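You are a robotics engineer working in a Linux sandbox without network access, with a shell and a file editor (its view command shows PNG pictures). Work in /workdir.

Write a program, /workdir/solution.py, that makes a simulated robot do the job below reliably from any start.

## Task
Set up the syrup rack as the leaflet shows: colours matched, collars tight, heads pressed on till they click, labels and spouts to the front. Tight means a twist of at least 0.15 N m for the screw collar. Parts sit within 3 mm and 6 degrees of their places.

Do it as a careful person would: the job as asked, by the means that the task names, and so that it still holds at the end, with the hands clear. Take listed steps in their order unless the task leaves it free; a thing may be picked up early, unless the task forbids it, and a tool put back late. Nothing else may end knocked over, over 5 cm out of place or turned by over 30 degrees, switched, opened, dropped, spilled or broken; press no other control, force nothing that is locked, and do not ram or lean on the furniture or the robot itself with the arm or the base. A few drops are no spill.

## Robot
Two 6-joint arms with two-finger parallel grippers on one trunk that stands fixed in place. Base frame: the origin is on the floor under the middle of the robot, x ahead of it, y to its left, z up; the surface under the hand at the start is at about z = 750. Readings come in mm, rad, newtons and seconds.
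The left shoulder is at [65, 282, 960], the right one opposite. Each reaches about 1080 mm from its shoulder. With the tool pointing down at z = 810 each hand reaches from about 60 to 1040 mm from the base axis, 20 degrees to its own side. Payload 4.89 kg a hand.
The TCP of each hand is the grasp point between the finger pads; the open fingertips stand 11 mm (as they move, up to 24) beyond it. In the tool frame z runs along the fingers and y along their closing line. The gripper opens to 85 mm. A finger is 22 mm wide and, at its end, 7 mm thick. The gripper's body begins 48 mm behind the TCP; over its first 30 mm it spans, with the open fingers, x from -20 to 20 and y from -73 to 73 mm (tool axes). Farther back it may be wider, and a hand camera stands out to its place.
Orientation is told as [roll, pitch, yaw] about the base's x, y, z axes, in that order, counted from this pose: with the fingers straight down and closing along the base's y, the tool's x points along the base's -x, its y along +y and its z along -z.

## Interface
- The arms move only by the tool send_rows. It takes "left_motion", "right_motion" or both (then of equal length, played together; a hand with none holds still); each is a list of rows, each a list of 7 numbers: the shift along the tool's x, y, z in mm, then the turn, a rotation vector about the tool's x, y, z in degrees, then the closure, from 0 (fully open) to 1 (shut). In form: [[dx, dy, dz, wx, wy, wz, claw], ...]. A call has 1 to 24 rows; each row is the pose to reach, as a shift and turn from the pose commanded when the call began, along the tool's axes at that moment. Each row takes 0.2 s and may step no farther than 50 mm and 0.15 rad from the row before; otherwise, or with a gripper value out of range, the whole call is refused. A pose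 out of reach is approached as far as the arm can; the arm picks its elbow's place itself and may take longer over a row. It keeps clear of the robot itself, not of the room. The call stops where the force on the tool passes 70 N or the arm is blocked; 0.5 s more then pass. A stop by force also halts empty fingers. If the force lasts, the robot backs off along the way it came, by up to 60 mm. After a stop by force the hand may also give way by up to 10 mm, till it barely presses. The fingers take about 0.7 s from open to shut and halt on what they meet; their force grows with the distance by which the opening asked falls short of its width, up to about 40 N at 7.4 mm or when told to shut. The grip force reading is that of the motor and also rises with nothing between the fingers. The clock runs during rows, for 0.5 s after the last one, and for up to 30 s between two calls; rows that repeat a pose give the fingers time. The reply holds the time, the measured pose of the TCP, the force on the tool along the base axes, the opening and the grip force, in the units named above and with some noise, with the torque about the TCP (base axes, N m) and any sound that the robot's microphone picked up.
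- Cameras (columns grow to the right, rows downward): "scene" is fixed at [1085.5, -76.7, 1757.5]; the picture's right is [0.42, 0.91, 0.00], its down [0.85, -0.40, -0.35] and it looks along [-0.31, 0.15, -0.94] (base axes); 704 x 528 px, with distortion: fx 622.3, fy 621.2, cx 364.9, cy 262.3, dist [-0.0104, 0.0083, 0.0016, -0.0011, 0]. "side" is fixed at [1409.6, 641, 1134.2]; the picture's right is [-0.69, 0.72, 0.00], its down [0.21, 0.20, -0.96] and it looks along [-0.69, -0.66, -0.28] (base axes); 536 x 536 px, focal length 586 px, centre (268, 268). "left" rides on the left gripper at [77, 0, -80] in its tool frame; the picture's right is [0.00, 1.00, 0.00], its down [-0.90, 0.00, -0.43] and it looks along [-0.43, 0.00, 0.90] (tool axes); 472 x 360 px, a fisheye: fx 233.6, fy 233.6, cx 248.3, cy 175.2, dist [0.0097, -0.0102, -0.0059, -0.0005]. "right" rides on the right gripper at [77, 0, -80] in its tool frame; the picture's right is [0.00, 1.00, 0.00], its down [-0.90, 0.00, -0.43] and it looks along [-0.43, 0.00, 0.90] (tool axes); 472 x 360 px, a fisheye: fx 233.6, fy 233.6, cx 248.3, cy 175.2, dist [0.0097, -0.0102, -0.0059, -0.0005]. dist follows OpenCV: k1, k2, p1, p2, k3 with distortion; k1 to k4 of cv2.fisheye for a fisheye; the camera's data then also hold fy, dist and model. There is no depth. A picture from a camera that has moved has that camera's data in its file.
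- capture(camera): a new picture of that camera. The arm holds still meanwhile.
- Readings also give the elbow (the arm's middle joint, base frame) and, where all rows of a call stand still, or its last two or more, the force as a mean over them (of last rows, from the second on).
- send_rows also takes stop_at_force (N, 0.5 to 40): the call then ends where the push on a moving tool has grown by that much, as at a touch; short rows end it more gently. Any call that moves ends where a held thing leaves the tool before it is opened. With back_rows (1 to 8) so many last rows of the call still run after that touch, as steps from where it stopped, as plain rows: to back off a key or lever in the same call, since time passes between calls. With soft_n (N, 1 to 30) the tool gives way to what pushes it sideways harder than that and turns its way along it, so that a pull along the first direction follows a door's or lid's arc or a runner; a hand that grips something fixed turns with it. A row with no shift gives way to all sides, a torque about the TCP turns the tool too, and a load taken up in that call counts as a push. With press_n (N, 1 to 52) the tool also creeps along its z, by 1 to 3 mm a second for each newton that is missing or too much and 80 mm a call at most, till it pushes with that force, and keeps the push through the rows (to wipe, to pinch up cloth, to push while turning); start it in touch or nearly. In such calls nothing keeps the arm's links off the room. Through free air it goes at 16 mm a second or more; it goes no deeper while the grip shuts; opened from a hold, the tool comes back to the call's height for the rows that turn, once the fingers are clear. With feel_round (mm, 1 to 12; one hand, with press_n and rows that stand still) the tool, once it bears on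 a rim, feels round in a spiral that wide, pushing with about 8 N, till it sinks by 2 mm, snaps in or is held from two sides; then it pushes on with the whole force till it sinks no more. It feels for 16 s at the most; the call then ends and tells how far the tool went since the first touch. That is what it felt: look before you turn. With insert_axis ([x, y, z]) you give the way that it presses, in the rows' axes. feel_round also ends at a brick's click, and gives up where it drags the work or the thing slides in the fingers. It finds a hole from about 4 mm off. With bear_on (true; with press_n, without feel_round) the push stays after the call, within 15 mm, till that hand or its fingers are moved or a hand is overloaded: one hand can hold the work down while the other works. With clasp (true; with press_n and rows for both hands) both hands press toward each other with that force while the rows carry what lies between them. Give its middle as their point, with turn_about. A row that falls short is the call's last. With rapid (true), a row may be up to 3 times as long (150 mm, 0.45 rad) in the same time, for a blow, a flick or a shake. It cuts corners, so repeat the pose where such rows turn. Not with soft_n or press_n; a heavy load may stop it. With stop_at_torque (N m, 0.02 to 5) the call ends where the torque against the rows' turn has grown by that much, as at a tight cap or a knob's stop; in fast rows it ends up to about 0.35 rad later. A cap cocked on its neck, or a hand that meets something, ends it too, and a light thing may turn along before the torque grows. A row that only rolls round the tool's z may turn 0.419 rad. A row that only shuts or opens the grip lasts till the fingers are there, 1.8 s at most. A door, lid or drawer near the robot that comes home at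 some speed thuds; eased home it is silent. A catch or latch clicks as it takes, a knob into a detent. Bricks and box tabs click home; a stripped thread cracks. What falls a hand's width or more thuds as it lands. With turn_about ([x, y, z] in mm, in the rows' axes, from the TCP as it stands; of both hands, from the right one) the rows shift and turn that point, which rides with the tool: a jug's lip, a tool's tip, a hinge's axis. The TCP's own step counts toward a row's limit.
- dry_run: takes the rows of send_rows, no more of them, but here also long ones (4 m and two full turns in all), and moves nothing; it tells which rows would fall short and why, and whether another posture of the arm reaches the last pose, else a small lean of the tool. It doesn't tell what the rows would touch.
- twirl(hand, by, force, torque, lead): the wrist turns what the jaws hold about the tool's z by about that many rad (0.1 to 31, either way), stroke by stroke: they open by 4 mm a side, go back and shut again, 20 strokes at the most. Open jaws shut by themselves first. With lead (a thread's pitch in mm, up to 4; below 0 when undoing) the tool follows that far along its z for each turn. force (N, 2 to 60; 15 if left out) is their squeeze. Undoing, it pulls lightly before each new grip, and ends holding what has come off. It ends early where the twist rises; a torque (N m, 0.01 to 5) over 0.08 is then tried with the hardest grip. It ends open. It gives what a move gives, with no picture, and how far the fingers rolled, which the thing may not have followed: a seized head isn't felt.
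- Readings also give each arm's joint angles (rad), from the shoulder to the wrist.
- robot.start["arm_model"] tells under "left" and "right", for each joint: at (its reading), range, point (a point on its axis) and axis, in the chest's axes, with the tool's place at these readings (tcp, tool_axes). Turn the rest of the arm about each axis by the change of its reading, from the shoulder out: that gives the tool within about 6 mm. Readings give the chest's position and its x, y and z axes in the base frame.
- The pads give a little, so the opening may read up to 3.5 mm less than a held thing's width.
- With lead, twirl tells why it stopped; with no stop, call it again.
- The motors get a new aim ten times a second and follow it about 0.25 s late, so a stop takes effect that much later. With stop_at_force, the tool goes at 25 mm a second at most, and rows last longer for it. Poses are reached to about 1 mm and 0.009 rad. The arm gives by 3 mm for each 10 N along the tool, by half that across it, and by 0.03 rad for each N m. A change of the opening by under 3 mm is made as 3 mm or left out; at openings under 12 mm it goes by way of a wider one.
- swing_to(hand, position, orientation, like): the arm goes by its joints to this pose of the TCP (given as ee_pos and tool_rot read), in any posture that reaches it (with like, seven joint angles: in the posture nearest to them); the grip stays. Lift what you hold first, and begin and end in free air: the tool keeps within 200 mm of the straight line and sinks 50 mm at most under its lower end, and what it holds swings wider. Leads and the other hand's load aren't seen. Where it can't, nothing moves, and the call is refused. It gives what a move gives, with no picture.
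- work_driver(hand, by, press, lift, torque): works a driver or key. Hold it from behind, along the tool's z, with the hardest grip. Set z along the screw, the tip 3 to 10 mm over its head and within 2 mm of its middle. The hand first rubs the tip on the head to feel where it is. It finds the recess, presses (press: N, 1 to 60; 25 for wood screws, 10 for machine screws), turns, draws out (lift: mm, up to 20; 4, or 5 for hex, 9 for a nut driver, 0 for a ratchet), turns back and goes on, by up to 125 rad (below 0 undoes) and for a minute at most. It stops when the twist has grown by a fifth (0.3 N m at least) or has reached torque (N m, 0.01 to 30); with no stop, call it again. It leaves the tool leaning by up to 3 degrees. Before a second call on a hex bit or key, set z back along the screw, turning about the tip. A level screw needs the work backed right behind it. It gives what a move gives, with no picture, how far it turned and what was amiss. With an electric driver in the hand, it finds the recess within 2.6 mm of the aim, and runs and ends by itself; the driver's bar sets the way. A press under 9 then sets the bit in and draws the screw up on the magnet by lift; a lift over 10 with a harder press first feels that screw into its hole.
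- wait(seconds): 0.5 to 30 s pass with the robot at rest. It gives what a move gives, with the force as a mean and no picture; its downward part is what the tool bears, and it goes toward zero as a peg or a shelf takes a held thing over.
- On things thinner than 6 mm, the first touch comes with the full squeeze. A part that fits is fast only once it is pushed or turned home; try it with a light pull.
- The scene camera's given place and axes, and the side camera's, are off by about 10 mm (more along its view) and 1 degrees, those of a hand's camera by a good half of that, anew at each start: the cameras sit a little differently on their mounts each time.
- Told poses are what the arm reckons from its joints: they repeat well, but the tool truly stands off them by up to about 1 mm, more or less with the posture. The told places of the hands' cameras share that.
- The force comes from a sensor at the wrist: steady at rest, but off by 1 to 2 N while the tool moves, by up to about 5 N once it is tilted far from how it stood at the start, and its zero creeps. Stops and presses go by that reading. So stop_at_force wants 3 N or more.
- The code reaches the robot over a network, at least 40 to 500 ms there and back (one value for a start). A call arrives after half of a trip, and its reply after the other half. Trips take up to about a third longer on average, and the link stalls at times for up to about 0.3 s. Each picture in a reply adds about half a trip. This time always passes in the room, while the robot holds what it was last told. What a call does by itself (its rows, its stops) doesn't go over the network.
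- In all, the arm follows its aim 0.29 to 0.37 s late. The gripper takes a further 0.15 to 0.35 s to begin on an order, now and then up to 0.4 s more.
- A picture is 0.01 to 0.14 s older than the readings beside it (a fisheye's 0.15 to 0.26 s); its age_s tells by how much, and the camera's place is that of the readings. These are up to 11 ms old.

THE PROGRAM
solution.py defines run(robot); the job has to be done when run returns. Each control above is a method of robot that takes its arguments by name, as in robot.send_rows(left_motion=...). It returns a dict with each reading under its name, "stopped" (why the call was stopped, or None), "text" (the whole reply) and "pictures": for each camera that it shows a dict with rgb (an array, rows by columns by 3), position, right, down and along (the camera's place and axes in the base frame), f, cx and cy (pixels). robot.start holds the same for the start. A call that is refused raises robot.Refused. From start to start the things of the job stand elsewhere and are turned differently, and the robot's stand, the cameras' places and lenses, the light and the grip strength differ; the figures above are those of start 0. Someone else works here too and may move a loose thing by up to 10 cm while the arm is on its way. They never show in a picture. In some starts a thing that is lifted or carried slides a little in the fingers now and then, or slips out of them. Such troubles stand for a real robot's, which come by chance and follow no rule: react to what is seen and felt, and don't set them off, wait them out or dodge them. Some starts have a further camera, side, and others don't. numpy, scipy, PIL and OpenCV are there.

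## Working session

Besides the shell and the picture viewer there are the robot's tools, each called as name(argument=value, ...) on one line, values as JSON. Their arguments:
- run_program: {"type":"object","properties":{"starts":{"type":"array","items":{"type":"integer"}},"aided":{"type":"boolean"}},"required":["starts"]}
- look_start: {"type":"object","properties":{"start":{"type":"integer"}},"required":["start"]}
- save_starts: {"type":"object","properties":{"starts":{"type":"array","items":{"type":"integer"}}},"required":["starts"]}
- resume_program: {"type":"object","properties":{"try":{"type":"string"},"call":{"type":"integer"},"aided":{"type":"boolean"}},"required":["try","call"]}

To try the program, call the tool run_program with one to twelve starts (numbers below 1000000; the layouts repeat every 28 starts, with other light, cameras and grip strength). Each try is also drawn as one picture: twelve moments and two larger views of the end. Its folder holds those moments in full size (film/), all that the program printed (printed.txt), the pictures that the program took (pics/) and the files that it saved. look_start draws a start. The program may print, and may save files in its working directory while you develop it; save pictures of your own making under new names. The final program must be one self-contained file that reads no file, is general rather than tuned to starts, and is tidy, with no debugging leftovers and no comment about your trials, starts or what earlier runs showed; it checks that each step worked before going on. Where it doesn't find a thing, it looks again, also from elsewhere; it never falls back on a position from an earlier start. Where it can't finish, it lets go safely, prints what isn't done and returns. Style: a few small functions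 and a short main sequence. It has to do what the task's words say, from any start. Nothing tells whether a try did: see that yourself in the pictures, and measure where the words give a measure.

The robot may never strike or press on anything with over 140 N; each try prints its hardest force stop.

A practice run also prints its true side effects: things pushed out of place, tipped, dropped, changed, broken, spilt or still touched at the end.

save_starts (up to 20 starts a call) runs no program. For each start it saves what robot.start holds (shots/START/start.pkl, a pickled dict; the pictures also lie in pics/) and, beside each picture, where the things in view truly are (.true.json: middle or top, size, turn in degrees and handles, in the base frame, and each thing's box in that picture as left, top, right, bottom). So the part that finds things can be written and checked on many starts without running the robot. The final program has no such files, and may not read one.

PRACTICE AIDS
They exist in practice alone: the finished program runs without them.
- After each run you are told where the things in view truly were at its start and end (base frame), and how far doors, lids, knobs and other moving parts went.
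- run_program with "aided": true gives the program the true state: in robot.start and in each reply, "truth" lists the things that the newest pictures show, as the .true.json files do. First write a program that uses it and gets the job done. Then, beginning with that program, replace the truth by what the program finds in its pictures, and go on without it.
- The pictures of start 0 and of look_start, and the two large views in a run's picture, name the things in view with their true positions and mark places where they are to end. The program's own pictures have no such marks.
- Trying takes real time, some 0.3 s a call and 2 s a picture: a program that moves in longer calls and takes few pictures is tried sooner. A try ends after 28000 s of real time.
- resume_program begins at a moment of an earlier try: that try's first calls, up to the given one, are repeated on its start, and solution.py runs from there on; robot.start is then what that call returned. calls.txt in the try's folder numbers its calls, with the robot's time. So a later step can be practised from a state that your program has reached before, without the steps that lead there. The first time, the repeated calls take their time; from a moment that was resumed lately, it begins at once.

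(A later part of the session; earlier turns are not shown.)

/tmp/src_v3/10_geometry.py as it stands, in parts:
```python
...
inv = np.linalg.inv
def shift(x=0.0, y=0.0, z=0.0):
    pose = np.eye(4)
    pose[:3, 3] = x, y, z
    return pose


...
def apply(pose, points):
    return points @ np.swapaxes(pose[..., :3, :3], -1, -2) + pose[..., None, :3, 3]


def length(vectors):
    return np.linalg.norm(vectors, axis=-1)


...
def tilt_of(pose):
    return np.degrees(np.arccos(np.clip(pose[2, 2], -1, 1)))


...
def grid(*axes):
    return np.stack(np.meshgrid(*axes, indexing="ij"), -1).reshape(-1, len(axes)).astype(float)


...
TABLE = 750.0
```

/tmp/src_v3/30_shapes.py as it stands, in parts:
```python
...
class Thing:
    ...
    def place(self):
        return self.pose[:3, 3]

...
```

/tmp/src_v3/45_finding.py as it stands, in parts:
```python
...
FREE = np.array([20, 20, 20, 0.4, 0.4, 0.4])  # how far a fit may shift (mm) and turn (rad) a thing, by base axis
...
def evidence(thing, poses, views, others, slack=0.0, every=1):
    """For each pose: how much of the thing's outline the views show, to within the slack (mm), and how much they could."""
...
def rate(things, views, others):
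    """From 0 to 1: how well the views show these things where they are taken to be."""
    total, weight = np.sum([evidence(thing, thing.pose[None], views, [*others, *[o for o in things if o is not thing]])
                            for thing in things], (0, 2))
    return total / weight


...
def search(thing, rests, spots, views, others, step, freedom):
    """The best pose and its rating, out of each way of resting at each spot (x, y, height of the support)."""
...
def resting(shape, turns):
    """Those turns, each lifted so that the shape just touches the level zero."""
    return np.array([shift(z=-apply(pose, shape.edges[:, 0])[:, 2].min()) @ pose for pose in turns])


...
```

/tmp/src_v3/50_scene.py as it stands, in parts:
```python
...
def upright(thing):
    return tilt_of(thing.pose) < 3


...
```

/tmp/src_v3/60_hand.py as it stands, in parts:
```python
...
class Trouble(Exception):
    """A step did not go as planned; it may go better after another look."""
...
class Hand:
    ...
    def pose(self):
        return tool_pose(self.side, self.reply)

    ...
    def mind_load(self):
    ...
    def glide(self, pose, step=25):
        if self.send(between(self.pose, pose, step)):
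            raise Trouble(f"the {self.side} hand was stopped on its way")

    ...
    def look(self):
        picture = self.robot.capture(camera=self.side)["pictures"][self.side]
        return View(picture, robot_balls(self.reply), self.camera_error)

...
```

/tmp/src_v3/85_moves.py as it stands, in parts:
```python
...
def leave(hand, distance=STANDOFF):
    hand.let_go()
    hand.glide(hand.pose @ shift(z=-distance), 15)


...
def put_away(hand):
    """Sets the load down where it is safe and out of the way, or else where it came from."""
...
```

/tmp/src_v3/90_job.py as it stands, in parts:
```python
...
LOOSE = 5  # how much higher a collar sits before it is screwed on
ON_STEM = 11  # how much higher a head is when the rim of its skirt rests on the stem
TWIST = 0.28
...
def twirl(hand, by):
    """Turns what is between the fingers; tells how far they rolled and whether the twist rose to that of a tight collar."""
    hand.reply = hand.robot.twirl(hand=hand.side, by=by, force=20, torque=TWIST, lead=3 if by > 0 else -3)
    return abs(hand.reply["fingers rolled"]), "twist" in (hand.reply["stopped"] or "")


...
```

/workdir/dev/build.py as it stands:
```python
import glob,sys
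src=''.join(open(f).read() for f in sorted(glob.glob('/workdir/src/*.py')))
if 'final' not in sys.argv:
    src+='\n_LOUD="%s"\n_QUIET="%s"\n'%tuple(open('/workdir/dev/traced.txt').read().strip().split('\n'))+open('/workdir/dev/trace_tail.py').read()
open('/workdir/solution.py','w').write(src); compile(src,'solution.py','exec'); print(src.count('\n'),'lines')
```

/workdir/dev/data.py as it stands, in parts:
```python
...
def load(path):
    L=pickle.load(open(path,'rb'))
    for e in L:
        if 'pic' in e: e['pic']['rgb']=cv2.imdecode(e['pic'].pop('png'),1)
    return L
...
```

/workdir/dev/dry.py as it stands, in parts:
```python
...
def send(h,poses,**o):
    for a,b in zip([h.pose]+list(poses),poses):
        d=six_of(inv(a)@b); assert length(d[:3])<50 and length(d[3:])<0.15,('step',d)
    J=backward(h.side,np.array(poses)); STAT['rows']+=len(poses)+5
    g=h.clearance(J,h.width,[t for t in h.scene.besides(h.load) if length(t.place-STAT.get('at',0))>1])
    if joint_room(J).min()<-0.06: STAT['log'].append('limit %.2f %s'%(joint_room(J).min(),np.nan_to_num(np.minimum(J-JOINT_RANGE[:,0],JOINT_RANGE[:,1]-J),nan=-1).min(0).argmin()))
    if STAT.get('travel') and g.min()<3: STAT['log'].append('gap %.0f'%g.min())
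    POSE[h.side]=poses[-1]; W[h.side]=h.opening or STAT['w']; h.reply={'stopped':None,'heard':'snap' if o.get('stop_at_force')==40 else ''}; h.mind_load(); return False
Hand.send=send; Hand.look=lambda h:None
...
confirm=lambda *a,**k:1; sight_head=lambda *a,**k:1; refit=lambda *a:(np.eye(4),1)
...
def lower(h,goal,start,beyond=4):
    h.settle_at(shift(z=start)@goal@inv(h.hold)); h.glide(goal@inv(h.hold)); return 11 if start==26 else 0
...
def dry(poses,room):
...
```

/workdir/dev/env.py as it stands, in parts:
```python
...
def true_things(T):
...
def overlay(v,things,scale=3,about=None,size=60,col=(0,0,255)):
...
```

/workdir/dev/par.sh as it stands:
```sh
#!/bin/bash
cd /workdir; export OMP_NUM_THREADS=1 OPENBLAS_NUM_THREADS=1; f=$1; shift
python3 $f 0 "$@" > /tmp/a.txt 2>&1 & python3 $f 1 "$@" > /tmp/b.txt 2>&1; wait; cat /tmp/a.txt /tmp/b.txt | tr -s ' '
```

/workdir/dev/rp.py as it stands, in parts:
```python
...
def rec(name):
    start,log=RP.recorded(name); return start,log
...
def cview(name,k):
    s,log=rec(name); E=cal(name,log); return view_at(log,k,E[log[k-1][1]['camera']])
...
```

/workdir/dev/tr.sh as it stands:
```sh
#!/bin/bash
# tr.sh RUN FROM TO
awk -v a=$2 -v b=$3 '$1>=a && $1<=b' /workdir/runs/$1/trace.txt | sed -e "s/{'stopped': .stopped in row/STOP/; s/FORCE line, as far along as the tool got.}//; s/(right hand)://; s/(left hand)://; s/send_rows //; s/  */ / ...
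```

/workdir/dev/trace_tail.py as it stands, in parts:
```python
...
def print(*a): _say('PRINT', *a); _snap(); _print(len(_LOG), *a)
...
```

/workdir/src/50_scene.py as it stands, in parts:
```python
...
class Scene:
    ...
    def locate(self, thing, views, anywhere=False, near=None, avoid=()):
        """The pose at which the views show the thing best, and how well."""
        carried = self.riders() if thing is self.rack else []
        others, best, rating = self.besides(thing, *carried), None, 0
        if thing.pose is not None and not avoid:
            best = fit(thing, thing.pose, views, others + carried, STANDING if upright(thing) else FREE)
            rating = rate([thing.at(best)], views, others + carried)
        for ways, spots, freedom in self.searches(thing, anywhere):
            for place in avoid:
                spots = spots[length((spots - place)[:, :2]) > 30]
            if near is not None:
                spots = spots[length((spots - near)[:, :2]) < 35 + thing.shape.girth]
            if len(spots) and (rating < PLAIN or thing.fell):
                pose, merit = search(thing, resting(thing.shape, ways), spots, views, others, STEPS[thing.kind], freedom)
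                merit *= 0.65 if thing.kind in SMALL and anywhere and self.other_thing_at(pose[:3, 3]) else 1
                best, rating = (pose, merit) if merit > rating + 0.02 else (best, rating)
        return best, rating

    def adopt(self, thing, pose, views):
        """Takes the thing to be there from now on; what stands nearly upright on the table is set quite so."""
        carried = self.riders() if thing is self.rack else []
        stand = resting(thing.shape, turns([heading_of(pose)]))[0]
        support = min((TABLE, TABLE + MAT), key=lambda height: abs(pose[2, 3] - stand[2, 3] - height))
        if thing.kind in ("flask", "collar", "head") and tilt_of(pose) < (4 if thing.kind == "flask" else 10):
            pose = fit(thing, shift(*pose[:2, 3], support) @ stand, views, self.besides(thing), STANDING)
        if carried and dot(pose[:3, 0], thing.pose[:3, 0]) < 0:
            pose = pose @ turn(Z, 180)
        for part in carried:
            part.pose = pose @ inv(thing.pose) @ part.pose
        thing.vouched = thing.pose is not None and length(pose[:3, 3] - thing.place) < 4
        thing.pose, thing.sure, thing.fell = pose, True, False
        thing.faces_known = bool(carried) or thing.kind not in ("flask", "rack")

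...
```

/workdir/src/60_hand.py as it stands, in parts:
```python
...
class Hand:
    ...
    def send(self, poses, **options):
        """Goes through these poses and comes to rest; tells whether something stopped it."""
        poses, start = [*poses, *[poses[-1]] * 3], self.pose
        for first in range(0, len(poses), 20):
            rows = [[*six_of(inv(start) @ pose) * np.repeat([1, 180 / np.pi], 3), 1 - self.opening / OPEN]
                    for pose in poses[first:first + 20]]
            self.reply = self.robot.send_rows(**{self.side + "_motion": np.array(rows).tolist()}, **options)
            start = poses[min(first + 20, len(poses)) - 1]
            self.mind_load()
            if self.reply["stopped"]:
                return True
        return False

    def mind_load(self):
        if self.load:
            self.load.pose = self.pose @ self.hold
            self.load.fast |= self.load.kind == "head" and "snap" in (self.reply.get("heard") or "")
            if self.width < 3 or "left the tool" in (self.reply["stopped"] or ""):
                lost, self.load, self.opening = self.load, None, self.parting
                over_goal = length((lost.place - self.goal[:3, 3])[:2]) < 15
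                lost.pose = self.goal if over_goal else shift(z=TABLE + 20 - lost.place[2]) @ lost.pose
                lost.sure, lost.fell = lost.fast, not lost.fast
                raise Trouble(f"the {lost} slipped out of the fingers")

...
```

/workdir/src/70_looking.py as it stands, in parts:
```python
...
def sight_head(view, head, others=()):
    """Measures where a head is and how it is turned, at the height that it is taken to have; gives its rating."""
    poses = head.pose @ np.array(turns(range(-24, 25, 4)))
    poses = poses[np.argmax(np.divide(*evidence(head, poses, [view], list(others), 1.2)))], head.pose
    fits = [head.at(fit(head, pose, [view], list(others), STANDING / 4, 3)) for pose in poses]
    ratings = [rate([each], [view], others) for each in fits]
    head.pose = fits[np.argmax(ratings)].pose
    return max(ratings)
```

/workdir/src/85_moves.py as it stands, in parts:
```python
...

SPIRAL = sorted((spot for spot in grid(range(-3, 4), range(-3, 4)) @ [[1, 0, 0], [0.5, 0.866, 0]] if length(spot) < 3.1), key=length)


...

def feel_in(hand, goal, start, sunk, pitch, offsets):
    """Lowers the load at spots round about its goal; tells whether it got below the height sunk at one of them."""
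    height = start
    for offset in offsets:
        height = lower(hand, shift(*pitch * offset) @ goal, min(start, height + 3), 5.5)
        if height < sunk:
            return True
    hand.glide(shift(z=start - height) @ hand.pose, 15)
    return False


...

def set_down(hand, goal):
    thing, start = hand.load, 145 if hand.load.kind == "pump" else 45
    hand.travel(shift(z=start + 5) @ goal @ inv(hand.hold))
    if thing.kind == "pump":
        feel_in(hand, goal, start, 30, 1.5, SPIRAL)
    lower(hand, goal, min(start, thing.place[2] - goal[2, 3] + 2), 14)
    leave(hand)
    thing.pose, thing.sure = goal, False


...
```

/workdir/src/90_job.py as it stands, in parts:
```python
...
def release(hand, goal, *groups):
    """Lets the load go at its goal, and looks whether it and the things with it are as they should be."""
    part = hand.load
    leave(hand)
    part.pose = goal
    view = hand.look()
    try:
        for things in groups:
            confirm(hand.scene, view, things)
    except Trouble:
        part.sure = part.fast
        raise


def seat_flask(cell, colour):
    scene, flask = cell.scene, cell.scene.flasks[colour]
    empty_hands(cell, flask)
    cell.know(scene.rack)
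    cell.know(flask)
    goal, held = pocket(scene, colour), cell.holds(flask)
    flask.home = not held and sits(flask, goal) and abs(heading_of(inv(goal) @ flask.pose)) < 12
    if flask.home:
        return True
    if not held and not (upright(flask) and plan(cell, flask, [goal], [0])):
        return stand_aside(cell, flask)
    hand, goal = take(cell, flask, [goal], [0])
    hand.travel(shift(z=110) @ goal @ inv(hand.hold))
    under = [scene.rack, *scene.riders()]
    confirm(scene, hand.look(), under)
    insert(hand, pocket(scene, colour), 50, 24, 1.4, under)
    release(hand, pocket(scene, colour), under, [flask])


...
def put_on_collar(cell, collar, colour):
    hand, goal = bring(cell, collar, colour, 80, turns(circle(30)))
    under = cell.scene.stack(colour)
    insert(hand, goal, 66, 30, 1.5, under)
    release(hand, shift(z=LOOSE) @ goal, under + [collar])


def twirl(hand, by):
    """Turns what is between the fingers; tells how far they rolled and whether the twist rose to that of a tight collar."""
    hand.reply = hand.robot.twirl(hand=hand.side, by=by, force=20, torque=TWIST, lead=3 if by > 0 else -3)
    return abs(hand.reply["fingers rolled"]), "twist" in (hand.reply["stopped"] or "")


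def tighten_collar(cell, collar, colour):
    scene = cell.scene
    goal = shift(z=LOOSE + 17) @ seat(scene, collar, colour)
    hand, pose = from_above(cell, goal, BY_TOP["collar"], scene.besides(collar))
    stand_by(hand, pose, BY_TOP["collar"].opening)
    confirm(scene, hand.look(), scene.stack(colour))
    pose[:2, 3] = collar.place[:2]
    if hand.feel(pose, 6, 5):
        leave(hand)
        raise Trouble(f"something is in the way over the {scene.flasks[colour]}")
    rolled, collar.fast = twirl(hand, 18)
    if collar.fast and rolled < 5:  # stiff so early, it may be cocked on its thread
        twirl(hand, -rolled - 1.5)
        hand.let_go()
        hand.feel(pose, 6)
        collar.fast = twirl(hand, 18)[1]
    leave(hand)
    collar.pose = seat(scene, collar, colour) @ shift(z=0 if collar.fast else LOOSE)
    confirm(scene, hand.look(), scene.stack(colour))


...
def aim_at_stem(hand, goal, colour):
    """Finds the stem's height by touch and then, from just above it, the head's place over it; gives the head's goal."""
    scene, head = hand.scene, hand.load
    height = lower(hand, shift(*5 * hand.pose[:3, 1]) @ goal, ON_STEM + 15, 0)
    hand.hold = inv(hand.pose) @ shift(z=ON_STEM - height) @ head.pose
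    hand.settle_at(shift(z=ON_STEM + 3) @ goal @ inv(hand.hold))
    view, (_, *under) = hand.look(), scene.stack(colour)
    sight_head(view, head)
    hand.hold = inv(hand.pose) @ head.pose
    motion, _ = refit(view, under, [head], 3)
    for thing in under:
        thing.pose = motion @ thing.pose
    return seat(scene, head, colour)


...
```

```bash
cd /workdir && dev/tr.sh 016_start81 236 285 250 | head -40; echo; dev/tr.sh 016_start82 250 302 250 | grep -E "lower|twirl|MOVED|confirm"; grep -h twirl runs/016*/trace.txt | sed -E 's/.*F (\[[^]]*\]).*rolled.: ([0-9.]*).*/\2/' | tr '\n' ' '
```

```text
236 * twirl {'hand': 'left', 'by': -5.305, 'force': 20, 'torque': 0.28, 'lead': -3} [702.6, 26.7, 915.2] F [-0.2, 0.2, -0.5] T [-0.03, -0.02, -0.01] w 50.7 {'fingers rolled': -5.306, 'strokes': 4}
247 * saf6 [705.0, 32.9, 913.9] F [-0.3, 0.0, 0.0] T [-0.01, -0.04, -0.03] w 54.0 {'left hand out of reach, approached as far as the arm can': 'row 9 (row 9: joint 6 at its end (1 is at the shoulder); short by 3.0 mm and 0.035 rad)'}
248 * saf6 [706.3, 36.2, 913.8] F [-0.4, 0.2, -0.1] T [-0.02, -0.07, -0.04] w 54.0 {'left hand out of reach, approached as far as the arm can': 'row 9 (row 9: joint 6 at its end (1 is at the shoulder); short by 3.0 mm and 0.035 rad)'}
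249 * saf6 [707.6, 38.9, 914.3] F [-0.8, -0.6, -0.1] T [-0.07, -0.06, -0.02] w 54.0 {'left hand out of reach, approached as far as the arm can': 'row 9 (row 9: joint 6 at its end (1 is at the shoulder); short by 3.0 mm and 0.035 rad)'}
250 * saf6 [708.6, 41.5, 914.0] F [-1.2, 0.1, 0.1] T [-0.12, -0.1, -0.02] w 54.0 {'left hand out of reach, approached as far as the arm can': 'row 9 (row 9: joint 6 at its end (1 is at the shoulder); short by 3.0 mm and 0.035 rad)'}
251 * saf6 [708.5, 43.9, 914.9] F [-1.1, -0.4, 0.1] T [-0.05, -0.08, -0.02] w 54.0 {'left hand out of reach, approached as far as the arm can': 'row 9 (row 9: joint 6 at its end (1 is at the shoulder); short by 3.0 mm and 0.035 rad)'}
252 * saf6 [709.8, 47.4, 914.3] F [-1.0, -0.3, -0.2] T [-0.07, -0.07, -0.02] w 54.0 {'left hand out of reach, approached as far as the arm can': 'row 9 (row 9: joint 6 at its end (1 is at the shoulder); short by 3.0 mm and 0.035 rad)'}
253 * saf6 [710.5, 50.5, 914.6] F [-0.8, 0.0, 0.0] T [-0.1, -0.05, -0.03] w 54.0 {'left hand out of reach, approached as far as the arm can': 'row 9 (row 9: joint 6 at its end (1 is at the shoulder); short by 3.0 mm and 0.035 rad)'}
254 * saf6 [711.7, 52.5, 914.1] F [-2.2, -3.4, 0.7] T [-0.13, -0.06, -0.02] w 54.3 {'left hand out of reach, approached as far as the arm can': 'row 9 (row 9: joint 6 at its end (1 is at the shoulder); short by 3.0 mm and 0.035 rad)'}
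255 !! MOVED screw collar2 [708. 42. 897.] -> [712. 42. 897.] yaw -176.0 174.0 tilt 8 9 in tool [ 0.6 9.8 17.9] [ 4.2 10.7 18.4]
255 * saf6 [712.8, 54.9, 914.4] F [-2.0, -4.7, 0.0] T [-0.16, -0.11, 0.02] w 54.9 {'left hand out of reach, approached as far as the arm can': 'row 9 (row 9: joint 6 at its end (1 is at the shoulder); short by 3.0 mm and 0.035 rad)'}
256 * saf6 [712.8, 57.0, 914.3] F [-0.7, -7.2, -0.3] T [-0.15, -0.06, 0.0] w 54.9 {'left hand out of reach, approached as far as the arm can': 'row 9 (row 9: joint 6 at its end (1 is at the shoulder); short by 3.0 mm and 0.035 rad)'}
257 * saf6 [713.7, 58.4, 914.4] F [-1.3, -10.2, -0.3] T [-0.16, -0.08, 0.01] w 55.2 {'left hand out of reach, approached as far as the arm can': 'row 9 (row 9: joint 6 at its end (1 is at the shoulder); short by 3.0 mm and 0.035 rad)'}
259 !! MOVED syrup rack [709. -45. 768.] -> [699. -39. 768.] yaw -86.0 -92.0 tilt 0 0
259 !! MOVED vanilla flask [710. 35. 832.] -> [708. 28. 831.] yaw -86.0 -93.0 tilt 11 8 in tool [ 6.6 15.6 85.2] [-16.3 -1.1 85.2]
259 !! MOVED cream pump [714. 40. 862.] -> [712. 25. 861.] yaw -123.0 -129.0 tilt 11 8 in tool [ 8.2 13. 54.7] [-22.7 -0.8 55.5]
259 !! MOVED caramel flask [708. -46. 827.] -> [698. -40. 827.] yaw -86.0 -92.0 tilt 0 0
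259 !! MOVED orange pump [707. -46. 858.] -> [698. -40. 858.] yaw 11.0 5.0 tilt 0 0
259 !! MOVED mint flask [ 712. -116. 827.] -> [ 695. -110. 827.] yaw -86.0 -92.0 tilt 0 0
259 !! MOVED green pump [ 712. -116. 858.] -> [ 695. -109. 858.] yaw -1.0 -7.0 tilt 0 0
259 !! MOVED screw collar2 [717. 46. 898.] -> [715. 22. 895.] yaw 161.0 -120.0 tilt 11 8 in tool [ 8.4 10.5 18.1] [-29.1 -1.6 21.9]
259 * twirl {'hand': 'left', 'by': 18, 'force': 20, 'torque': 0.28, 'lead': 3} [706.7, 51.6, 914.5] F [-0.7, 0.7, -0.3] T [-0.07, -0.06, 0.0] w 0.0 {'stopped': 'the grip shut on nothing', 'fingers rolled': 4.503, 'strokes': 2}
260 !! MOVED vanilla flask [708. 28. 831.] -> [701. 30. 828.] yaw -93.0 -92.0 tilt 8 3 in tool [-16.3 -1.1 85.2] [-12.2 -6.8 88.3]
260 !! MOVED cream pump [712. 25. 861.] -> [702. 29. 859.] yaw -129.0 -128.0 tilt 8 3 in tool [-22.7 -0.8 55.5] [-15.6 -8.6 57.6]
260 !! MOVED screw collar2 [715. 22. 895.] -> [701. 27. 893.] yaw -120.0 -119.0 tilt 8 3 in tool [-29.1 -1.6 21.9] [-19.5 -12.8 24. ]
261 !! MOVED vanilla flask [701. 30. 828.] -> [701. 34. 827.] yaw -92.0 -92.0 tilt 3 0 in tool [-12.2 -6.8 88.3] [ -8.5 -5.1 164.3]
261 !! MOVED cream pump [702. 29. 859.] -> [702. 34. 858.] yaw -128.0 -129.0 tilt 3 0 in tool [-15.6 -8.6 57.6] [-11.1 -6.5 133.4]
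261 !! MOVED screw collar2 [701. 27. 893.] -> [701. 34. 892.] yaw -119.0 -120.0 tilt 3 0 in tool [-19.5 -12.8 24. ] [-13.1 -9.9 99.6]
262 confirm [cream flask+2] -> 0.58 (701.0 35.8 896.5 h-92.5 t0.0) err[0. 1.8 4.5] h-120.0 t0
262 fit_collar cream
262 tighten_collar collar cream
264 confirm [cream flask+2] -> 0.58 (700.7 35.4 896.5 h-92.7 t0.0) err[-0.3 1.4 4.5] h-120.0 t0
266 * twirl {'hand': 'left', 'by': 18, 'force': 20, 'torque': 0.28, 'lead': 3} [701.0, 36.0, 913.6] F [-0.8, 0.3, -0.2] T [-0.04, -0.1, -0.02] w 51.3 {'stopped': 'the twist at the wrist rose to the torque asked for', 'fingers rolled': 0.262, 'strokes
267 * twirl {'hand': 'left', 'by': -1.762, 'force': 20, 'torque': 0.28, 'lead': -3} [698.6, 32.7, 915.7] F [-0.9, 0.2, -0.7] T [-0.04, -0.12, -0.02] w 51.3 {'fingers rolled': -1.763, 'strokes': 3}

254 confirm [cream flask+1] -> 0.59 (750.5 -75.1 908.3 h76.6 t0.0) err[ 0.5 -1.1 2.3] h166.0 t0
256 lower left (750.5 -75.1 894.3 h75.8 t0.0) 66 5.50 -> 15.39 (750.2 -75.1 909.7 h75.7 t0.2) err[ 2.2 -0.1 -64.3] h153.0 t0
259 confirm [cream flask+2] -> 0.52 (750.5 -75.2 899.3 h75.2 t0.0) err[ 1.5 0.8 -8.7] h155.0 t15
261 confirm [cream flask+2] -> 0.51 (750.7 -75.0 899.3 h75.1 t0.0) err[ 1.7 1. -8.7] h155.0 t15
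263 * twirl {'hand': 'left', 'by': 18, 'force': 20, 'torque': 0.28, 'lead': 3} [750.8, -73.6, 916.6] F [0.6, 0.8, 0.6] T [-0.11, 0.1, 0.03] w 51.7 {'fingers rolled': 17.994, 'strokes': 7}
266 confirm [cream flask+2] -> 0.51 (752.7 -74.1 899.3 h71.4 t0.0) err[ 1.7 2.9 -8.7] h-160.0 t17
268 confirm [cream flask+2] -> 0.47 (752.8 -74.0 899.3 h71.2 t0.0) err[ 1.8 3. -8.7] h-160.0 t17
270 !! MOVED screw collar2 [751. -77. 908.] -> [752. -74. 908.] yaw -160.0 -86.0 tilt 17 16 in tool [-2.5 -2.7 7.7] [ 2. -0.6 9.2]
270 * twirl {'hand': 'left', 'by': 18, 'force': 20, 'torque': 0.28, 'lead': 3} [750.1, -74.9, 917.2] F [0.3, -0.1, 0.5] T [0.01, 0.05, 0.02] w 51.7 {'fingers rolled': 17.453, 'strokes': 7}
273 confirm [cream flask+2] -> 0.53 (753.4 -74.7 899.3 h79.8 t0.0) err[ 1.4 -0.7 -8.7] h-86.0 t16
275 confirm [cream flask+2] -> 0.49 (753.4 -74.6 899.3 h79.3 t0.0) err[ 1.4 -0.6 -8.7] h-86.0 t16
277 !! MOVED screw collar2 [752. -74. 908.] -> [750. -74. 892.] yaw -86.0 -123.0 tilt 16 0 in tool [-1.2 -1.2 8.1] [ 0.8 -0.4 22.2]
277 * twirl {'hand': 'left', 'by': 18, 'force': 20, 'torque': 0.28, 'lead': 3} [750.5, -73.8, 914.2] F [0.6, 0.5, -0.1] T [-0.07, 0.09, 0.03] w 50.9 {'stopped': 'the twist at the wrist rose to the torque asked for', 'fingers rolled': 12.881, 'strokes
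280 confirm [cream flask+2] -> 0.59 (750.7 -73.6 894.3 h77.8 t0.0) err[0.7 0.4 2.3] h-123.0 t0
282 confirm [collar+0] -> 0.94 (870.0 260.1 766.0 h-4.8 t0.0) err[2. 0.1 0. ] h90.0 t0
291 confirm [orange flask+1] -> 0.50 (768.5 -4.6 907.9 h76.6 t0.0) err[ 1.5 -0.6 1.9] h154.0 t0
294 lower left (768.5 -4.6 893.9 h75.8 t0.0) 66 5.50 -> 15.46 (768.2 -4.3 909.4 h75.6 t0.1) err[ -0.8 0.7 -64.6] h171.0 t0
297 confirm [orange flask+2] -> 0.42 (768.6 -4.7 898.9 h74.8 t0.0) err[ 1.6 0.3 -9.1] h171.0 t9
299 confirm [orange flask+2] -> 0.38 (768.5 -4.5 898.9 h76.5 t0.0) err[ 1.5 0.5 -9.1] h171.0 t9
301 !! MOVED screw collar1 [767. -5. 908.] -> [767. -4. 892.] yaw 171.0 87.0 tilt 9 0 in tool [0.6 1.5 8.4] [ 1.1 -0.3 18.8]
301 * twirl {'hand': 'left', 'by': 18, 'force': 20, 'torque': 0.28, 'lead': 3} [768.0, -4.0, 910.8] F [0.9, 0.4, -0.6] T [-0.07, 0.14, 0.02] w 51.3 {'stopped': 'the twist at the wrist rose to the torque asked for', 'fingers rolled': 13.823, 'strokes'
9.547 9.338 9.599 9.529 9.529 9.372 9.093 8.657 8.657 9.477 9.652 9.756 9.739 9.477 9.372 9.25 9.756 9.669 9.442 9.704 9.704 17.994 3.805  4.503 0.262  1.885 9.372 9.46 17.994 17.453 12.881 13.823 9.547 9.599 9.407 9.425 9.058 9.529 8.779 9.634 9.372 9.39 
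```

```bash
cd /workdir && grep -l "out of reach" runs/01[456]*/trace.txt; cat > dev/t17.py <<'E'
exec(open('/workdir/dev/rp.py').read())
import re
for d in sorted(glob.glob('runs/016_*'))[int(sys.argv[1])::2]:
    run=d[5:]; L=open(d+'/trace.txt').read().split('\n'); col=None; out=[]; n=0
    for l in L:
        m=re.match(r'\s*(\d+)\s+take +(\w+) flask -> +(\w+) +\(\S+ \S+ 826',l)
        if m: col=m[2]; n=0; continue
        m=re.match(r'\s*(\d+)\s+confirm +\[rack',l)
        if m and col:
            v=cview(run,int(m[1])); n+=1
            th=[t for t in true_things(v.truth) if t.kind=='flask' and t.colour==col]
            if th and v.read[v.camera+'_gripper_width']<55:
                th=th[0]; offs=np.arange(-45,31,3); P=np.array([shift(z=o)@th.pose for o in offs])
                r=np.divide(*evidence(th,P,[v],[],2)); z=apply(inv(v.tool),th.place[None])[0]
                far=np.abs(offs)>8
                out.append('%s z%.0f best%d %.2f far %.2f@%d'%(m[1],z[2],offs[r.argmax()],r.max(),r[far].max(),offs[far][r[far].argmax()]))
            if n>1: col=None
    print(run[-2:],*out,sep=' | ',flush=True)
E
dev/par.sh dev/t17.py
```

```text
runs/016_start81/trace.txt
63
70
75
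79
82
86
66
71
78
81
83
87
```

```bash
cd /workdir && grep -E "take +[a-z]+ flask|confirm +.rack" runs/016_start87/trace.txt | head -5 | cut -c1-140; python3 - <<'E'
exec(open('/workdir/dev/rp.py').read())
v=cview('016_start87',160); print([t['name'] for t in v.truth], v.read[v.camera+'_gripper_width'])
E
```

```text
 51   take  orange flask   -> right (595.0 -515.0 818.7 h60.0 t0.0) (695.7 -478.7 819.3 h103.4 t91.9)  FACES? err[-0.3  0.3 44.3] true h-88.
 76   take  green flask   -> right (795.0 -490.0 818.7 h30.0 t0.0) (798.4 -486.5 821.0 h47.8 t92.2)  FACES? err[ 0.4  0.5 46. ] true h98.0 t
 97  confirm   [rack+0] -> 0.84 (767.2 -98.2 767.5 h16.8 t0.0)   err[-1.8  0.8 -0.5] true h17.0 t0
110  confirm   [rack+0] -> 0.84 (727.9 -100.0 767.5 h52.5 t0.0)   err[-2.1  1.  -0.5] true h52.0 t0
120  take  cream flask   -> right (684.1 -157.2 826.5 h52.5 t0.0) (816.1 -288.9 870.1 h168.4 t0.4)   err[-0.9  0.1 45.1] true h167.0 t0
['syrup rack', 'vanilla flask', 'cream pump', 'caramel flask', 'orange pump', 'mint flask', 'green pump', 'screw collar', 'cream pump head', 'screw collar', 'orange pump head', 'screw collar', 'green pump head', 'wide draining board', 'leaflet', 'narrow draining board'] 49.9
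```

```bash
cd /workdir && sed -i 's/flask -> +/flask +-> +/' dev/t17.py && dev/par.sh dev/t17.py
```

```text
63 | 93 z32 best3 0.68 far 0.59@9 | 111 z32 best3 0.47 far 0.46@9 | 129 z32 best0 0.35 far 0.31@-21
70 | 132 z31 best9 0.78 far 0.78@9 | 149 z31 best9 0.74 far 0.74@9 | 166 z31 best3 0.35 far 0.32@-12
75 | 100 z36 best9 0.67 far 0.67@9 | 118 z32 best15 0.69 far 0.69@15 | 123 z32 best30 0.68 far 0.68@30 | 140 z33 best9 0.66 far 0.66@9
79 | 127 z31 best3 0.73 far 0.64@9 | 143 z32 best-3 0.70 far 0.61@12 | 160 z32 best0 0.38 far 0.36@-21
82
86 | 68 z32 best9 0.72 far 0.72@9 | 85 z31 best9 0.76 far 0.76@9 | 103 z31 best0 0.46 far 0.45@9
66 | 123 z32 best9 0.76 far 0.76@9 | 165 z32 best9 0.56 far 0.56@9 | 183 z31 best6 0.43 far 0.42@9
71 | 80 z32 best6 0.76 far 0.74@9 | 96 z32 best9 0.67 far 0.67@9 | 113 z32 best9 0.43 far 0.43@9
78 | 126 z31 best24 0.63 far 0.63@24 | 143 z31 best3 0.60 far 0.56@9 | 161 z31 best9 0.73 far 0.73@9
81 | 108 z31 best6 0.74 far 0.71@9 | 126 z42 best18 0.64 far 0.64@18 | 143 z48 best-3 0.46 far 0.35@9
83 | 80 z32 best6 0.77 far 0.77@9 | 97 z32 best9 0.62 far 0.62@9 | 114 z32 best12 0.73 far 0.73@12
87 | 124 z33 best12 0.70 far 0.70@12 | 143 z32 best12 0.73 far 0.73@12 | 160 z61 best-6 0.36 far 0.33@-21 | 165 z61 best-3 0.38 far 0.36@-27 | 258 z68 best-3 0.30 far 0.29@-15 | 263 z67 best-27 0.31 far 0.31@-27 | 402 z31 best9 0.32 far 0.32@9
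```

```bash
cd /workdir && python3 - <<'E'
exec(open('/workdir/dev/rp.py').read())
ims=[]
for run,k,col in (('016_start87',143,'orange'),('016_start87',160,'green'),('016_start87',402,'green')):
    v=cview(run,k); th=[t for t in true_things(v.truth) if t.kind=='flask' and t.colour==col]
    im=overlay(v,th,2); im[cv2.resize(v.open,None,fx=2,fy=2)==0]//=2; ims.append(im[150:720,250:750])
cv2.imwrite('view/a.png',np.hstack(ims))
E
```

```text
(no output)
```

View /workdir/view/a.png

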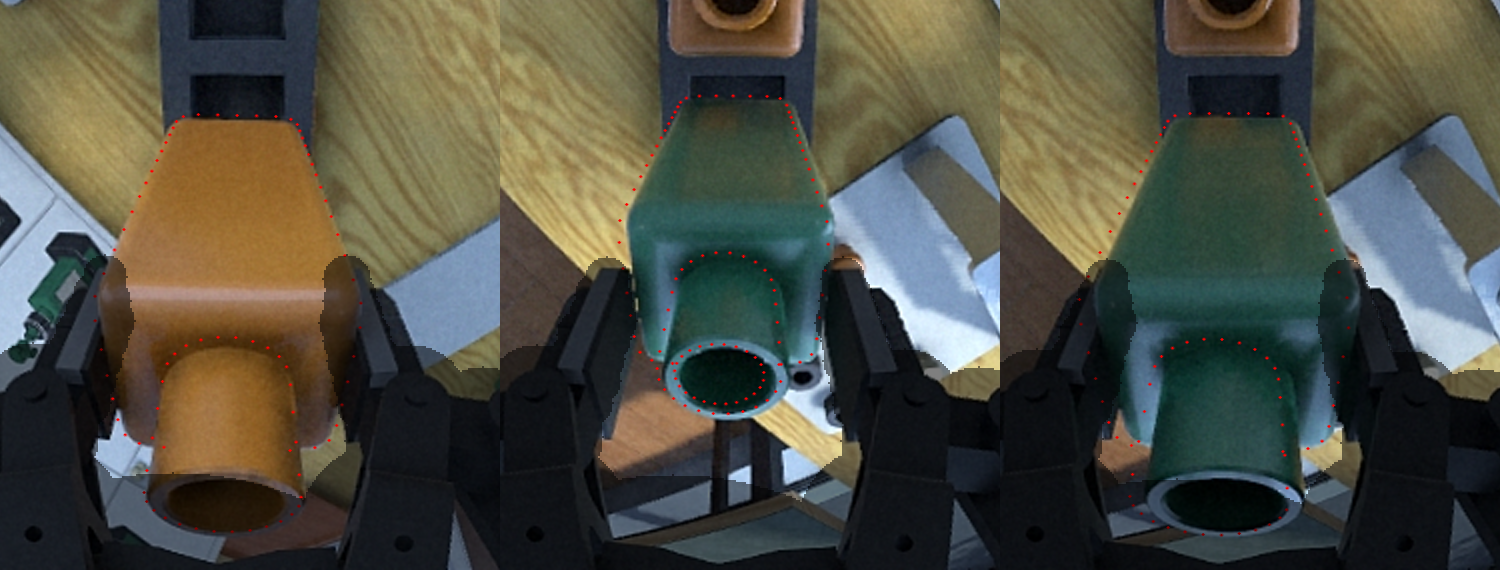

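```bash
cd /workdir && python3 - <<'E'
import glob,re
for d in sorted(glob.glob('runs/016_*')):
    out=[];cur=None
    for l in open(d+'/trace.txt'):
        if re.match(r'\s*\d+\s+put_on_head',l): cur=[]; out.append(cur)
        elif re.match(r'\s*\d+\s+(press_head|turn_head)',l): cur.append(l.split()[1])
        elif cur is not None:
            m=re.search(r' lower .*-> +(\S+)',l)
            if m: cur.append('%.0f'%float(m[1]) if m[1][0]!='(' else '?')
            m=re.search(r' sight_head .*-> +(\S+) .* h(\S+) t.*true h(\S+)',l)
            if m: cur.append('r%s/%+.0f'%(m[1][1:],(float(m[2])-float(m[3])+180)%360-180))
    print(d[-2:],' | '.join(' '.join(c) for c in out))
E
grep -h " confirm " runs/016*/trace.txt | sed -E 's/.*confirm +\[(cream |orange |green )?([a-z]+\+[0-9])\] -> +([0-9.]*).*/\2 \3/' | grep -v confirm | sort -k1,1 -k2n | awk '{a[$1]=a[$1]" "$2; n[$1]++} END{for(k in a) print k, n[k], substr(a[k],1,60)}'
```

```text
63 12 r.41/+0 9 r.36/+1 r.63/-0 | 13 r.59/+2 8 r.58/+0 r.70/-2 | 12 r.55/+0 10 10 10 10 10 10 10 8 r.57/+0 r.69/-0
66 12 r.50/+1 10 8 r.49/+0 r.70/+1 | 12 r.54/+1 10 9 r.56/+1 r.73/+0 | 12 r.54/+4 7 r.56/+27 r.69/+0 turn_head r.69/+0 r.67/+0
70 12 r.40/+0 9 r.41/-0 r.69/+2 | 12 r.52/+1 8 r.57/+0 r.68/-0 | 11 r.58/-1 8 r.57/-1 r.66/-0
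71 12 r.48/-3 8 r.46/-2 r.68/+1 | 12 r.54/+1 8 r.51/-0 r.67/-2 | 12 r.61/-0 8 r.60/+0 r.72/-2
75 12 r.51/-3 8 r.50/-3 r.67/+0 turn_head r.68/-1 | 12 r.47/+0 9 11 8 r.46/+0 r.70/-1 | 12 r.70/+0 9 7 r.75/+2 r.79/+1
78 12 r.37/-1 11 11 11 8 r.39/-1 r.68/+0 | 12 r.59/+1 9 r.57/+1 r.74/-0 | 13 r.62/-1 9 r.68/-1 r.72/+0
79 12 r.42/-0 9 r.42/-0 r.68/-1 | 11 r.65/+2 8 r.62/-0 r.69/-1 | 11 r.62/+0 8 r.64/+0 r.74/-1
81 12 r.41/+1 8 r.32/+2 r.62/-2 turn_head r.66/-2 r.65/-1 | 13 r.62/-1 7 r.57/-1 r.68/+2 | 13 r.56/-1 7 r.56/+0 r.66/-6 turn_head r.69/+1
82 10 r.46/+1 10 8 r.46/+1 r.61/+0 |  | 10 r.41/-1 11 11 11 11 11 11 11 11 10 11 11 11 10 11 11 11 8 r.45/-1 r.62/+1 | 10 r.62/+1 10 11 11 10 8 r.63/+0 r.72/-0
83 12 r.46/-2 8 r.51/-1 r.61/+1 | 12 r.46/+1 11 11 11 11 11 9 r.47/+1 r.68/-2 | 12 r.44/+1 10 11 8 r.44/+0 r.60/-1
86 12 r.54/-2 10 6 r.56/-1 r.71/+1 | 12 r.63/-2 8 r.59/-1 r.72/+0 | 12 r.46/+1 7 r.48/+1 r.71/+0
87 12 r.38/+1 8 r.33/+1 r.69/+1 | 12 r.53/-2 11 11 11 11 8 r.48/-1 r.70/+0 | 12 r.42/-1 6 r.43/-1 r.60/-0
rack+1 25  0.75 0.79 0.80 0.81 0.82 0.82 0.82 0.83 0.83 0.83 0.84 0.84
rack+2 28  0.54 0.54 0.59 0.60 0.60 0.62 0.62 0.63 0.64 0.65 0.66 0.66
pump+0 36  0.42 0.43 0.50 0.51 0.51 0.52 0.53 0.55 0.55 0.55 0.57 0.57
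pump+1 2  0.43 0.47
head+0 37  0.53 0.63 0.66 0.66 0.67 0.67 0.68 0.68 0.69 0.69 0.70 0.70
collar+0 38   0.75 0.76 0.79 0.82 0.83 0.85 0.85 0.86 0.86 0.87 0.87 0.8
flask+0 128  0.44 0.47 0.49 0.50 0.51 0.51 0.51 0.53 0.54 0.54 0.55 0.55
flask+1 73   0.39 0.42 0.42 0.43 0.45 0.47 0.47 0.47 0.47 0.47 0.48 0.4
flask+2 152  0.33 0.34 0.34 0.35 0.35 0.35 0.35 0.36 0.36 0.36 0.36 0.36
rack+0 41  0.73 0.74 0.74 0.74 0.75 0.76 0.77 0.78 0.79 0.79 0.80 0.80
```

```bash
cd /workdir && cat > dev/sub.py <<'E'
import os; os.chdir('/workdir')
def sub(f,a,b):
    import glob
    f=glob.glob('src/%s*'%f)[0] if '/' not in f else f
    s=open(f).read(); assert s.count(a)==1,(f,a,s.count(a)); open(f,'w').write(s.replace(a,b))
def cut(f,a,b,new):
    import glob
    f=glob.glob('src/%s*'%f)[0] if '/' not in f else f
    s=open(f).read(); i=s.index(a); j=s.index(b,i) if b else len(s); open(f,'w').write(s[:i]+new+s[j:])
E
python3 - <<'E'
exec(open('/workdir/dev/sub.py').read())
sub('60','''            self.mind_load()
            if self.reply["stopped"]:
                return True
''','''            self.mind_load()
            if self.reply["stopped"]:
                return True
            if "out of reach" in self.reply["text"]:
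                raise Trouble(f"the {self.side} hand fell short of its aim")
''')
sub('60','self.goal if over_goal else shift(z=TABLE + 20 - lost.place[2]) @ lost.pose','self.goal if over_goal else shift(z=TABLE) @ resting(lost.shape, [lost.pose])[0]')
sub('50','STANDING if upright(thing) else FREE)\n            rating','STANDING if upright(thing) and not thing.fell else FREE)\n            rating')
sub('50','''if thing.kind in ("flask", "collar", "head") and tilt_of(pose) < (4 if thing.kind == "flask" else 10):''',
 '''if tilt_of(pose) < {"rack": 2, "flask": 4, "collar": 10, "head": 10}.get(thing.kind, -1) and pose[2, 3] - stand[2, 3] < TABLE + 14:''')
sub('70','''    ratings = [rate([each], [view], others) for each in fits]
    head.pose = fits[np.argmax(ratings)].pose
''','''    ratings = [rate([each], [view], others) for each in fits]
    head.pose = fits[int(ratings[0] < ratings[1] + 0.04)].pose
''')
cut('85','def feel_in','def set_down','''def gauge(hand, goal, start, aside, rim):
    """Touches the rim beside the load's place, of known height, and so feels how far the load has slid in the fingers."""
    height = lower(hand, shift(*aside * hand.pose[:3, 1]) @ goal, start, 0)
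    hand.load.pose = shift(z=rim - height) @ hand.load.pose
    hand.hold = inv(hand.pose) @ hand.load.pose


def feel_in(hand, goal, start, sunk, offsets):
    """Lowers the load at spots round about its goal; tells whether it got below the height sunk at one of them."""
    for offset in offsets:
        height = lower(hand, shift(*offset) @ goal, start, 5.5)
        if height < sunk:
            return True
        start = min(start, height + 3)
    return False


def insert(hand, goal, start, sunk, pitch, under):
    """Lowers the load into its place. If it meets a rim, a look makes sure of what is under it before it feels about."""
    part, before = hand.load, under[0].place
    if feel_in(hand, goal, start, sunk, pitch * SPIRAL[:7 if part.kind == "head" else 1]):
        return
    hand.glide(shift(z=goal[2, 3] + start - part.place[2]) @ hand.pose, 15)
    confirm(hand.scene, hand.look(), under)
    goal = shift(*under[0].place - before) @ goal
    if part.kind == "flask":
        gauge(hand, goal, start, 9, POCKET_DEPTH)
        start = POCKET_DEPTH + 4
    if not feel_in(hand, goal, start, sunk, pitch * SPIRAL):
        put_away(hand)
        raise Trouble(f"the {part} does not go into its place")


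''')
sub('85','''SPIRAL = sorted((spot for spot in grid(range(-3, 4), range(-3, 4)) @ [[1, 0, 0], [0.5, 0.866, 0]] if length(spot) < 3.1), key=length)
''','''LATTICE = grid(range(-3, 4), range(-3, 4)) @ [[1, 0, 0], [0.5, 0.866, 0]]
SPIRAL = LATTICE[np.argsort(length(LATTICE))[:37]]
POCKET_DEPTH = 28
''')
sub('85','145 if hand.load.kind == "pump" else 45','{"pump": 145, "flask": 60}.get(hand.load.kind, 30)')
sub('85','feel_in(hand, goal, start, 30, 1.5, SPIRAL)','feel_in(hand, goal, start, 30, 1.5 * SPIRAL)')
sub('90','50, 24, 1.4, under','80, 12, 1.4, under')
sub('90','''    insert(hand, goal, 66, 30, 1.5, under)
''','''    insert(hand, goal, 66, 30, 1.5, under)
    height = collar.place[2] - goal[2, 3]
    if height > LOOSE + 4:  # it has caught on the pump's shoulder, where it might tip
        feel_in(hand, shift(z=-height) @ collar.pose, height + 3, height - 5, 1.2 * np.roll(SPIRAL[:19], -1, 0))
''')
cut('90','def twirl(hand','def tighten_collar','')
cut('90','    rolled, collar.fast = twirl','    leave(hand)\n    collar.pose','''    hand.reply = hand.robot.twirl(hand=hand.side, by=18, force=20, torque=TWIST, lead=3)
    collar.fast = "twist" in (hand.reply["stopped"] or "")
''')
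sub('90','''    height = lower(hand, shift(*5 * hand.pose[:3, 1]) @ goal, ON_STEM + 15, 0)
    hand.hold = inv(hand.pose) @ shift(z=ON_STEM - height) @ head.pose
''','''    gauge(hand, goal, ON_STEM + 15, 5, ON_STEM)
''')
sub('dev/dry.py',"h.reply={'stopped':None,","h.reply={'stopped':None,'text':'',")
E
python3 dev/build.py; python3 - <<'E'
exec(open('/workdir/dev/rp.py').read())
s,log=rec('016_start81'); print(log[246][2]['text'][:700])
E
dev/tr.sh 016_start82 355 420 200 | grep -v lower | head -24
```

```text
1746 lines
time_s: 771.4
left_ee_pos: [705.0, 32.9, 913.9]
left_tool_rot: [0.014, -0.002, 2.702]
left_wrist_force: [-0.3, 0.0, 0.0]
left_wrist_torque: [-0.01, -0.04, -0.03]
left_gripper_width: 54.0
left_grasp_force: 0.2
left_joint angles: [0.358, 0.691, 0.0, 1.222, 1.909, 1.557, 3.058]
left_elbow: [310.9, 319.0, 1288.0]
left hand out of reach, approached as far as the arm can: row 9 (row 9: joint 6 at its end (1 is at the shoulder); short by 3.0 mm and 0.035 rad)
right_ee_pos: [419.7, -519.9, 1130.2]
right_tool_rot: [0.004, 0.0, 0.0]
right_wrist_force: [-0.3, 0.2, 0.7]
right_wrist_torque: [-0.04, -0.06, -0.01]
right_gripper_width: 40.5
right_grasp_force: 0.2
right_joint angles: [-0.639, -0.344, 0.0, 1.
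357 sight_head cream head -> 0.61 (750.3 -71.8 941.3 h75.5 t0.0) err[0.9 1.7 2.3] h75.0 t1
357 fit_head cream
357 fit_head -> True
357 fit_head orange
357 put_on_head orange head orange
357 plan orange head -> left (0.0 -0.0 22.0 h-62.0 t180.0) (768.1 -3.7 940.9 h75.8 t0.0) (781.8 187.4 768.5 h89.1 t0.0) err[-0.2 -0.8 0.5] h90.0 t0
360 confirm [orange head+0] -> 0.75 (784.9 187.4 768.5 h90.0 t0.0) err[ 2.9 -0.6 0.5] h90.0 t0
366 take orange head -> left (768.1 -3.7 940.9 h75.8 t0.0) (784.7 187.9 803.3 h90.0 t0.3) err[ 2.7 -0.1 35.2] h90.0 t0
367 !! MOVED orange pump head [797. 187. 803.] -> [800. 188. 767.] yaw 91.0 95.0 tilt 0 25 in tool [10.4 6.6 22.2] [ 14.3 7.5 171.7]
367 * {} [784.2, 187.9, 938.7] F [0.4, 0.6, 0.1] T [-0.09, 0.07, 0.01] w 0.0 STOP 5 the held thing left the tool; the commanded pose is now the measured one'}
367 PRINT the orange head slipped out of the fingers
367 fit_head orange
376 locate board -> (785.2 259.5 756.0 h-0.1 t0.0) 0.82 (784.7 259.4 756.0 h0.0 t0.0) 
376 adopt board (785.2 259.5 756.0 h-0.1 t0.0) -> (785.2 259.5 756.0 h-0.1 t0.0) 
376 find board -> 0.82 (785.2 259.5 756.0 h-0.1 t0.0) 
376 locate orange head True -> (788.6 185.4 770.6 h94.7 t25.6) 0.66 (784.2 187.9 770.0 h90.0 t0.1) UNSURE err[-1.8 -0.1 3. ] h95.0 t25
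376 adopt orange head (788.6 185.4 770.6 h94.7 t25.6) -> (788.6 185.4 770.6 h94.7 t25.6) err[ 1.4 -0.4 -1.7] h95.0 t25
376 put_on_head orange head orange
376 plan orange head -> left (1.5 2.9 21.7 h62.0 t170.0) (768.1 -3.7 940.9 h75.8 t0.0) (788.6 185.4 770.6 h94.7 t25.6) err[ 1.4 -0.4 -1.7] h95.0 t25
379 confirm [orange head+0] -> 0.66 (788.6 185.4 770.6 h94.7 t25.6) err[ 1.4 -0.4 -1.7] h95.0 t25
385 take orange head -> left (768.1 -3.7 940.9 h75.8 t0.0) (788.3 184.9 805.9 h94.7 t25.9) err[ 1.1 -0.8 33.7] h95.0 t25
387 confirm [orange flask+2] -> 0.40 (767.9 -3.4 893.9 h74.9 t0.0) err[0.9 0.6 1.9] h88.0 t0
393 sight_head orange head -> 0.41 (765.2 -0.2 955.0 h75.0 t0.3) err[-0.3 2.1 1. ] h76.0 t3
393 aim_at_stem left (767.9 -3.4 940.9 h75.8 t0.0) orange -> (768.2 -3.4 940.9 h75.8 t0.0) (765.2 -0.2 955.0 h75.0 t0.3) err[-0.3 2.1 1. ] h76.0 t3
```

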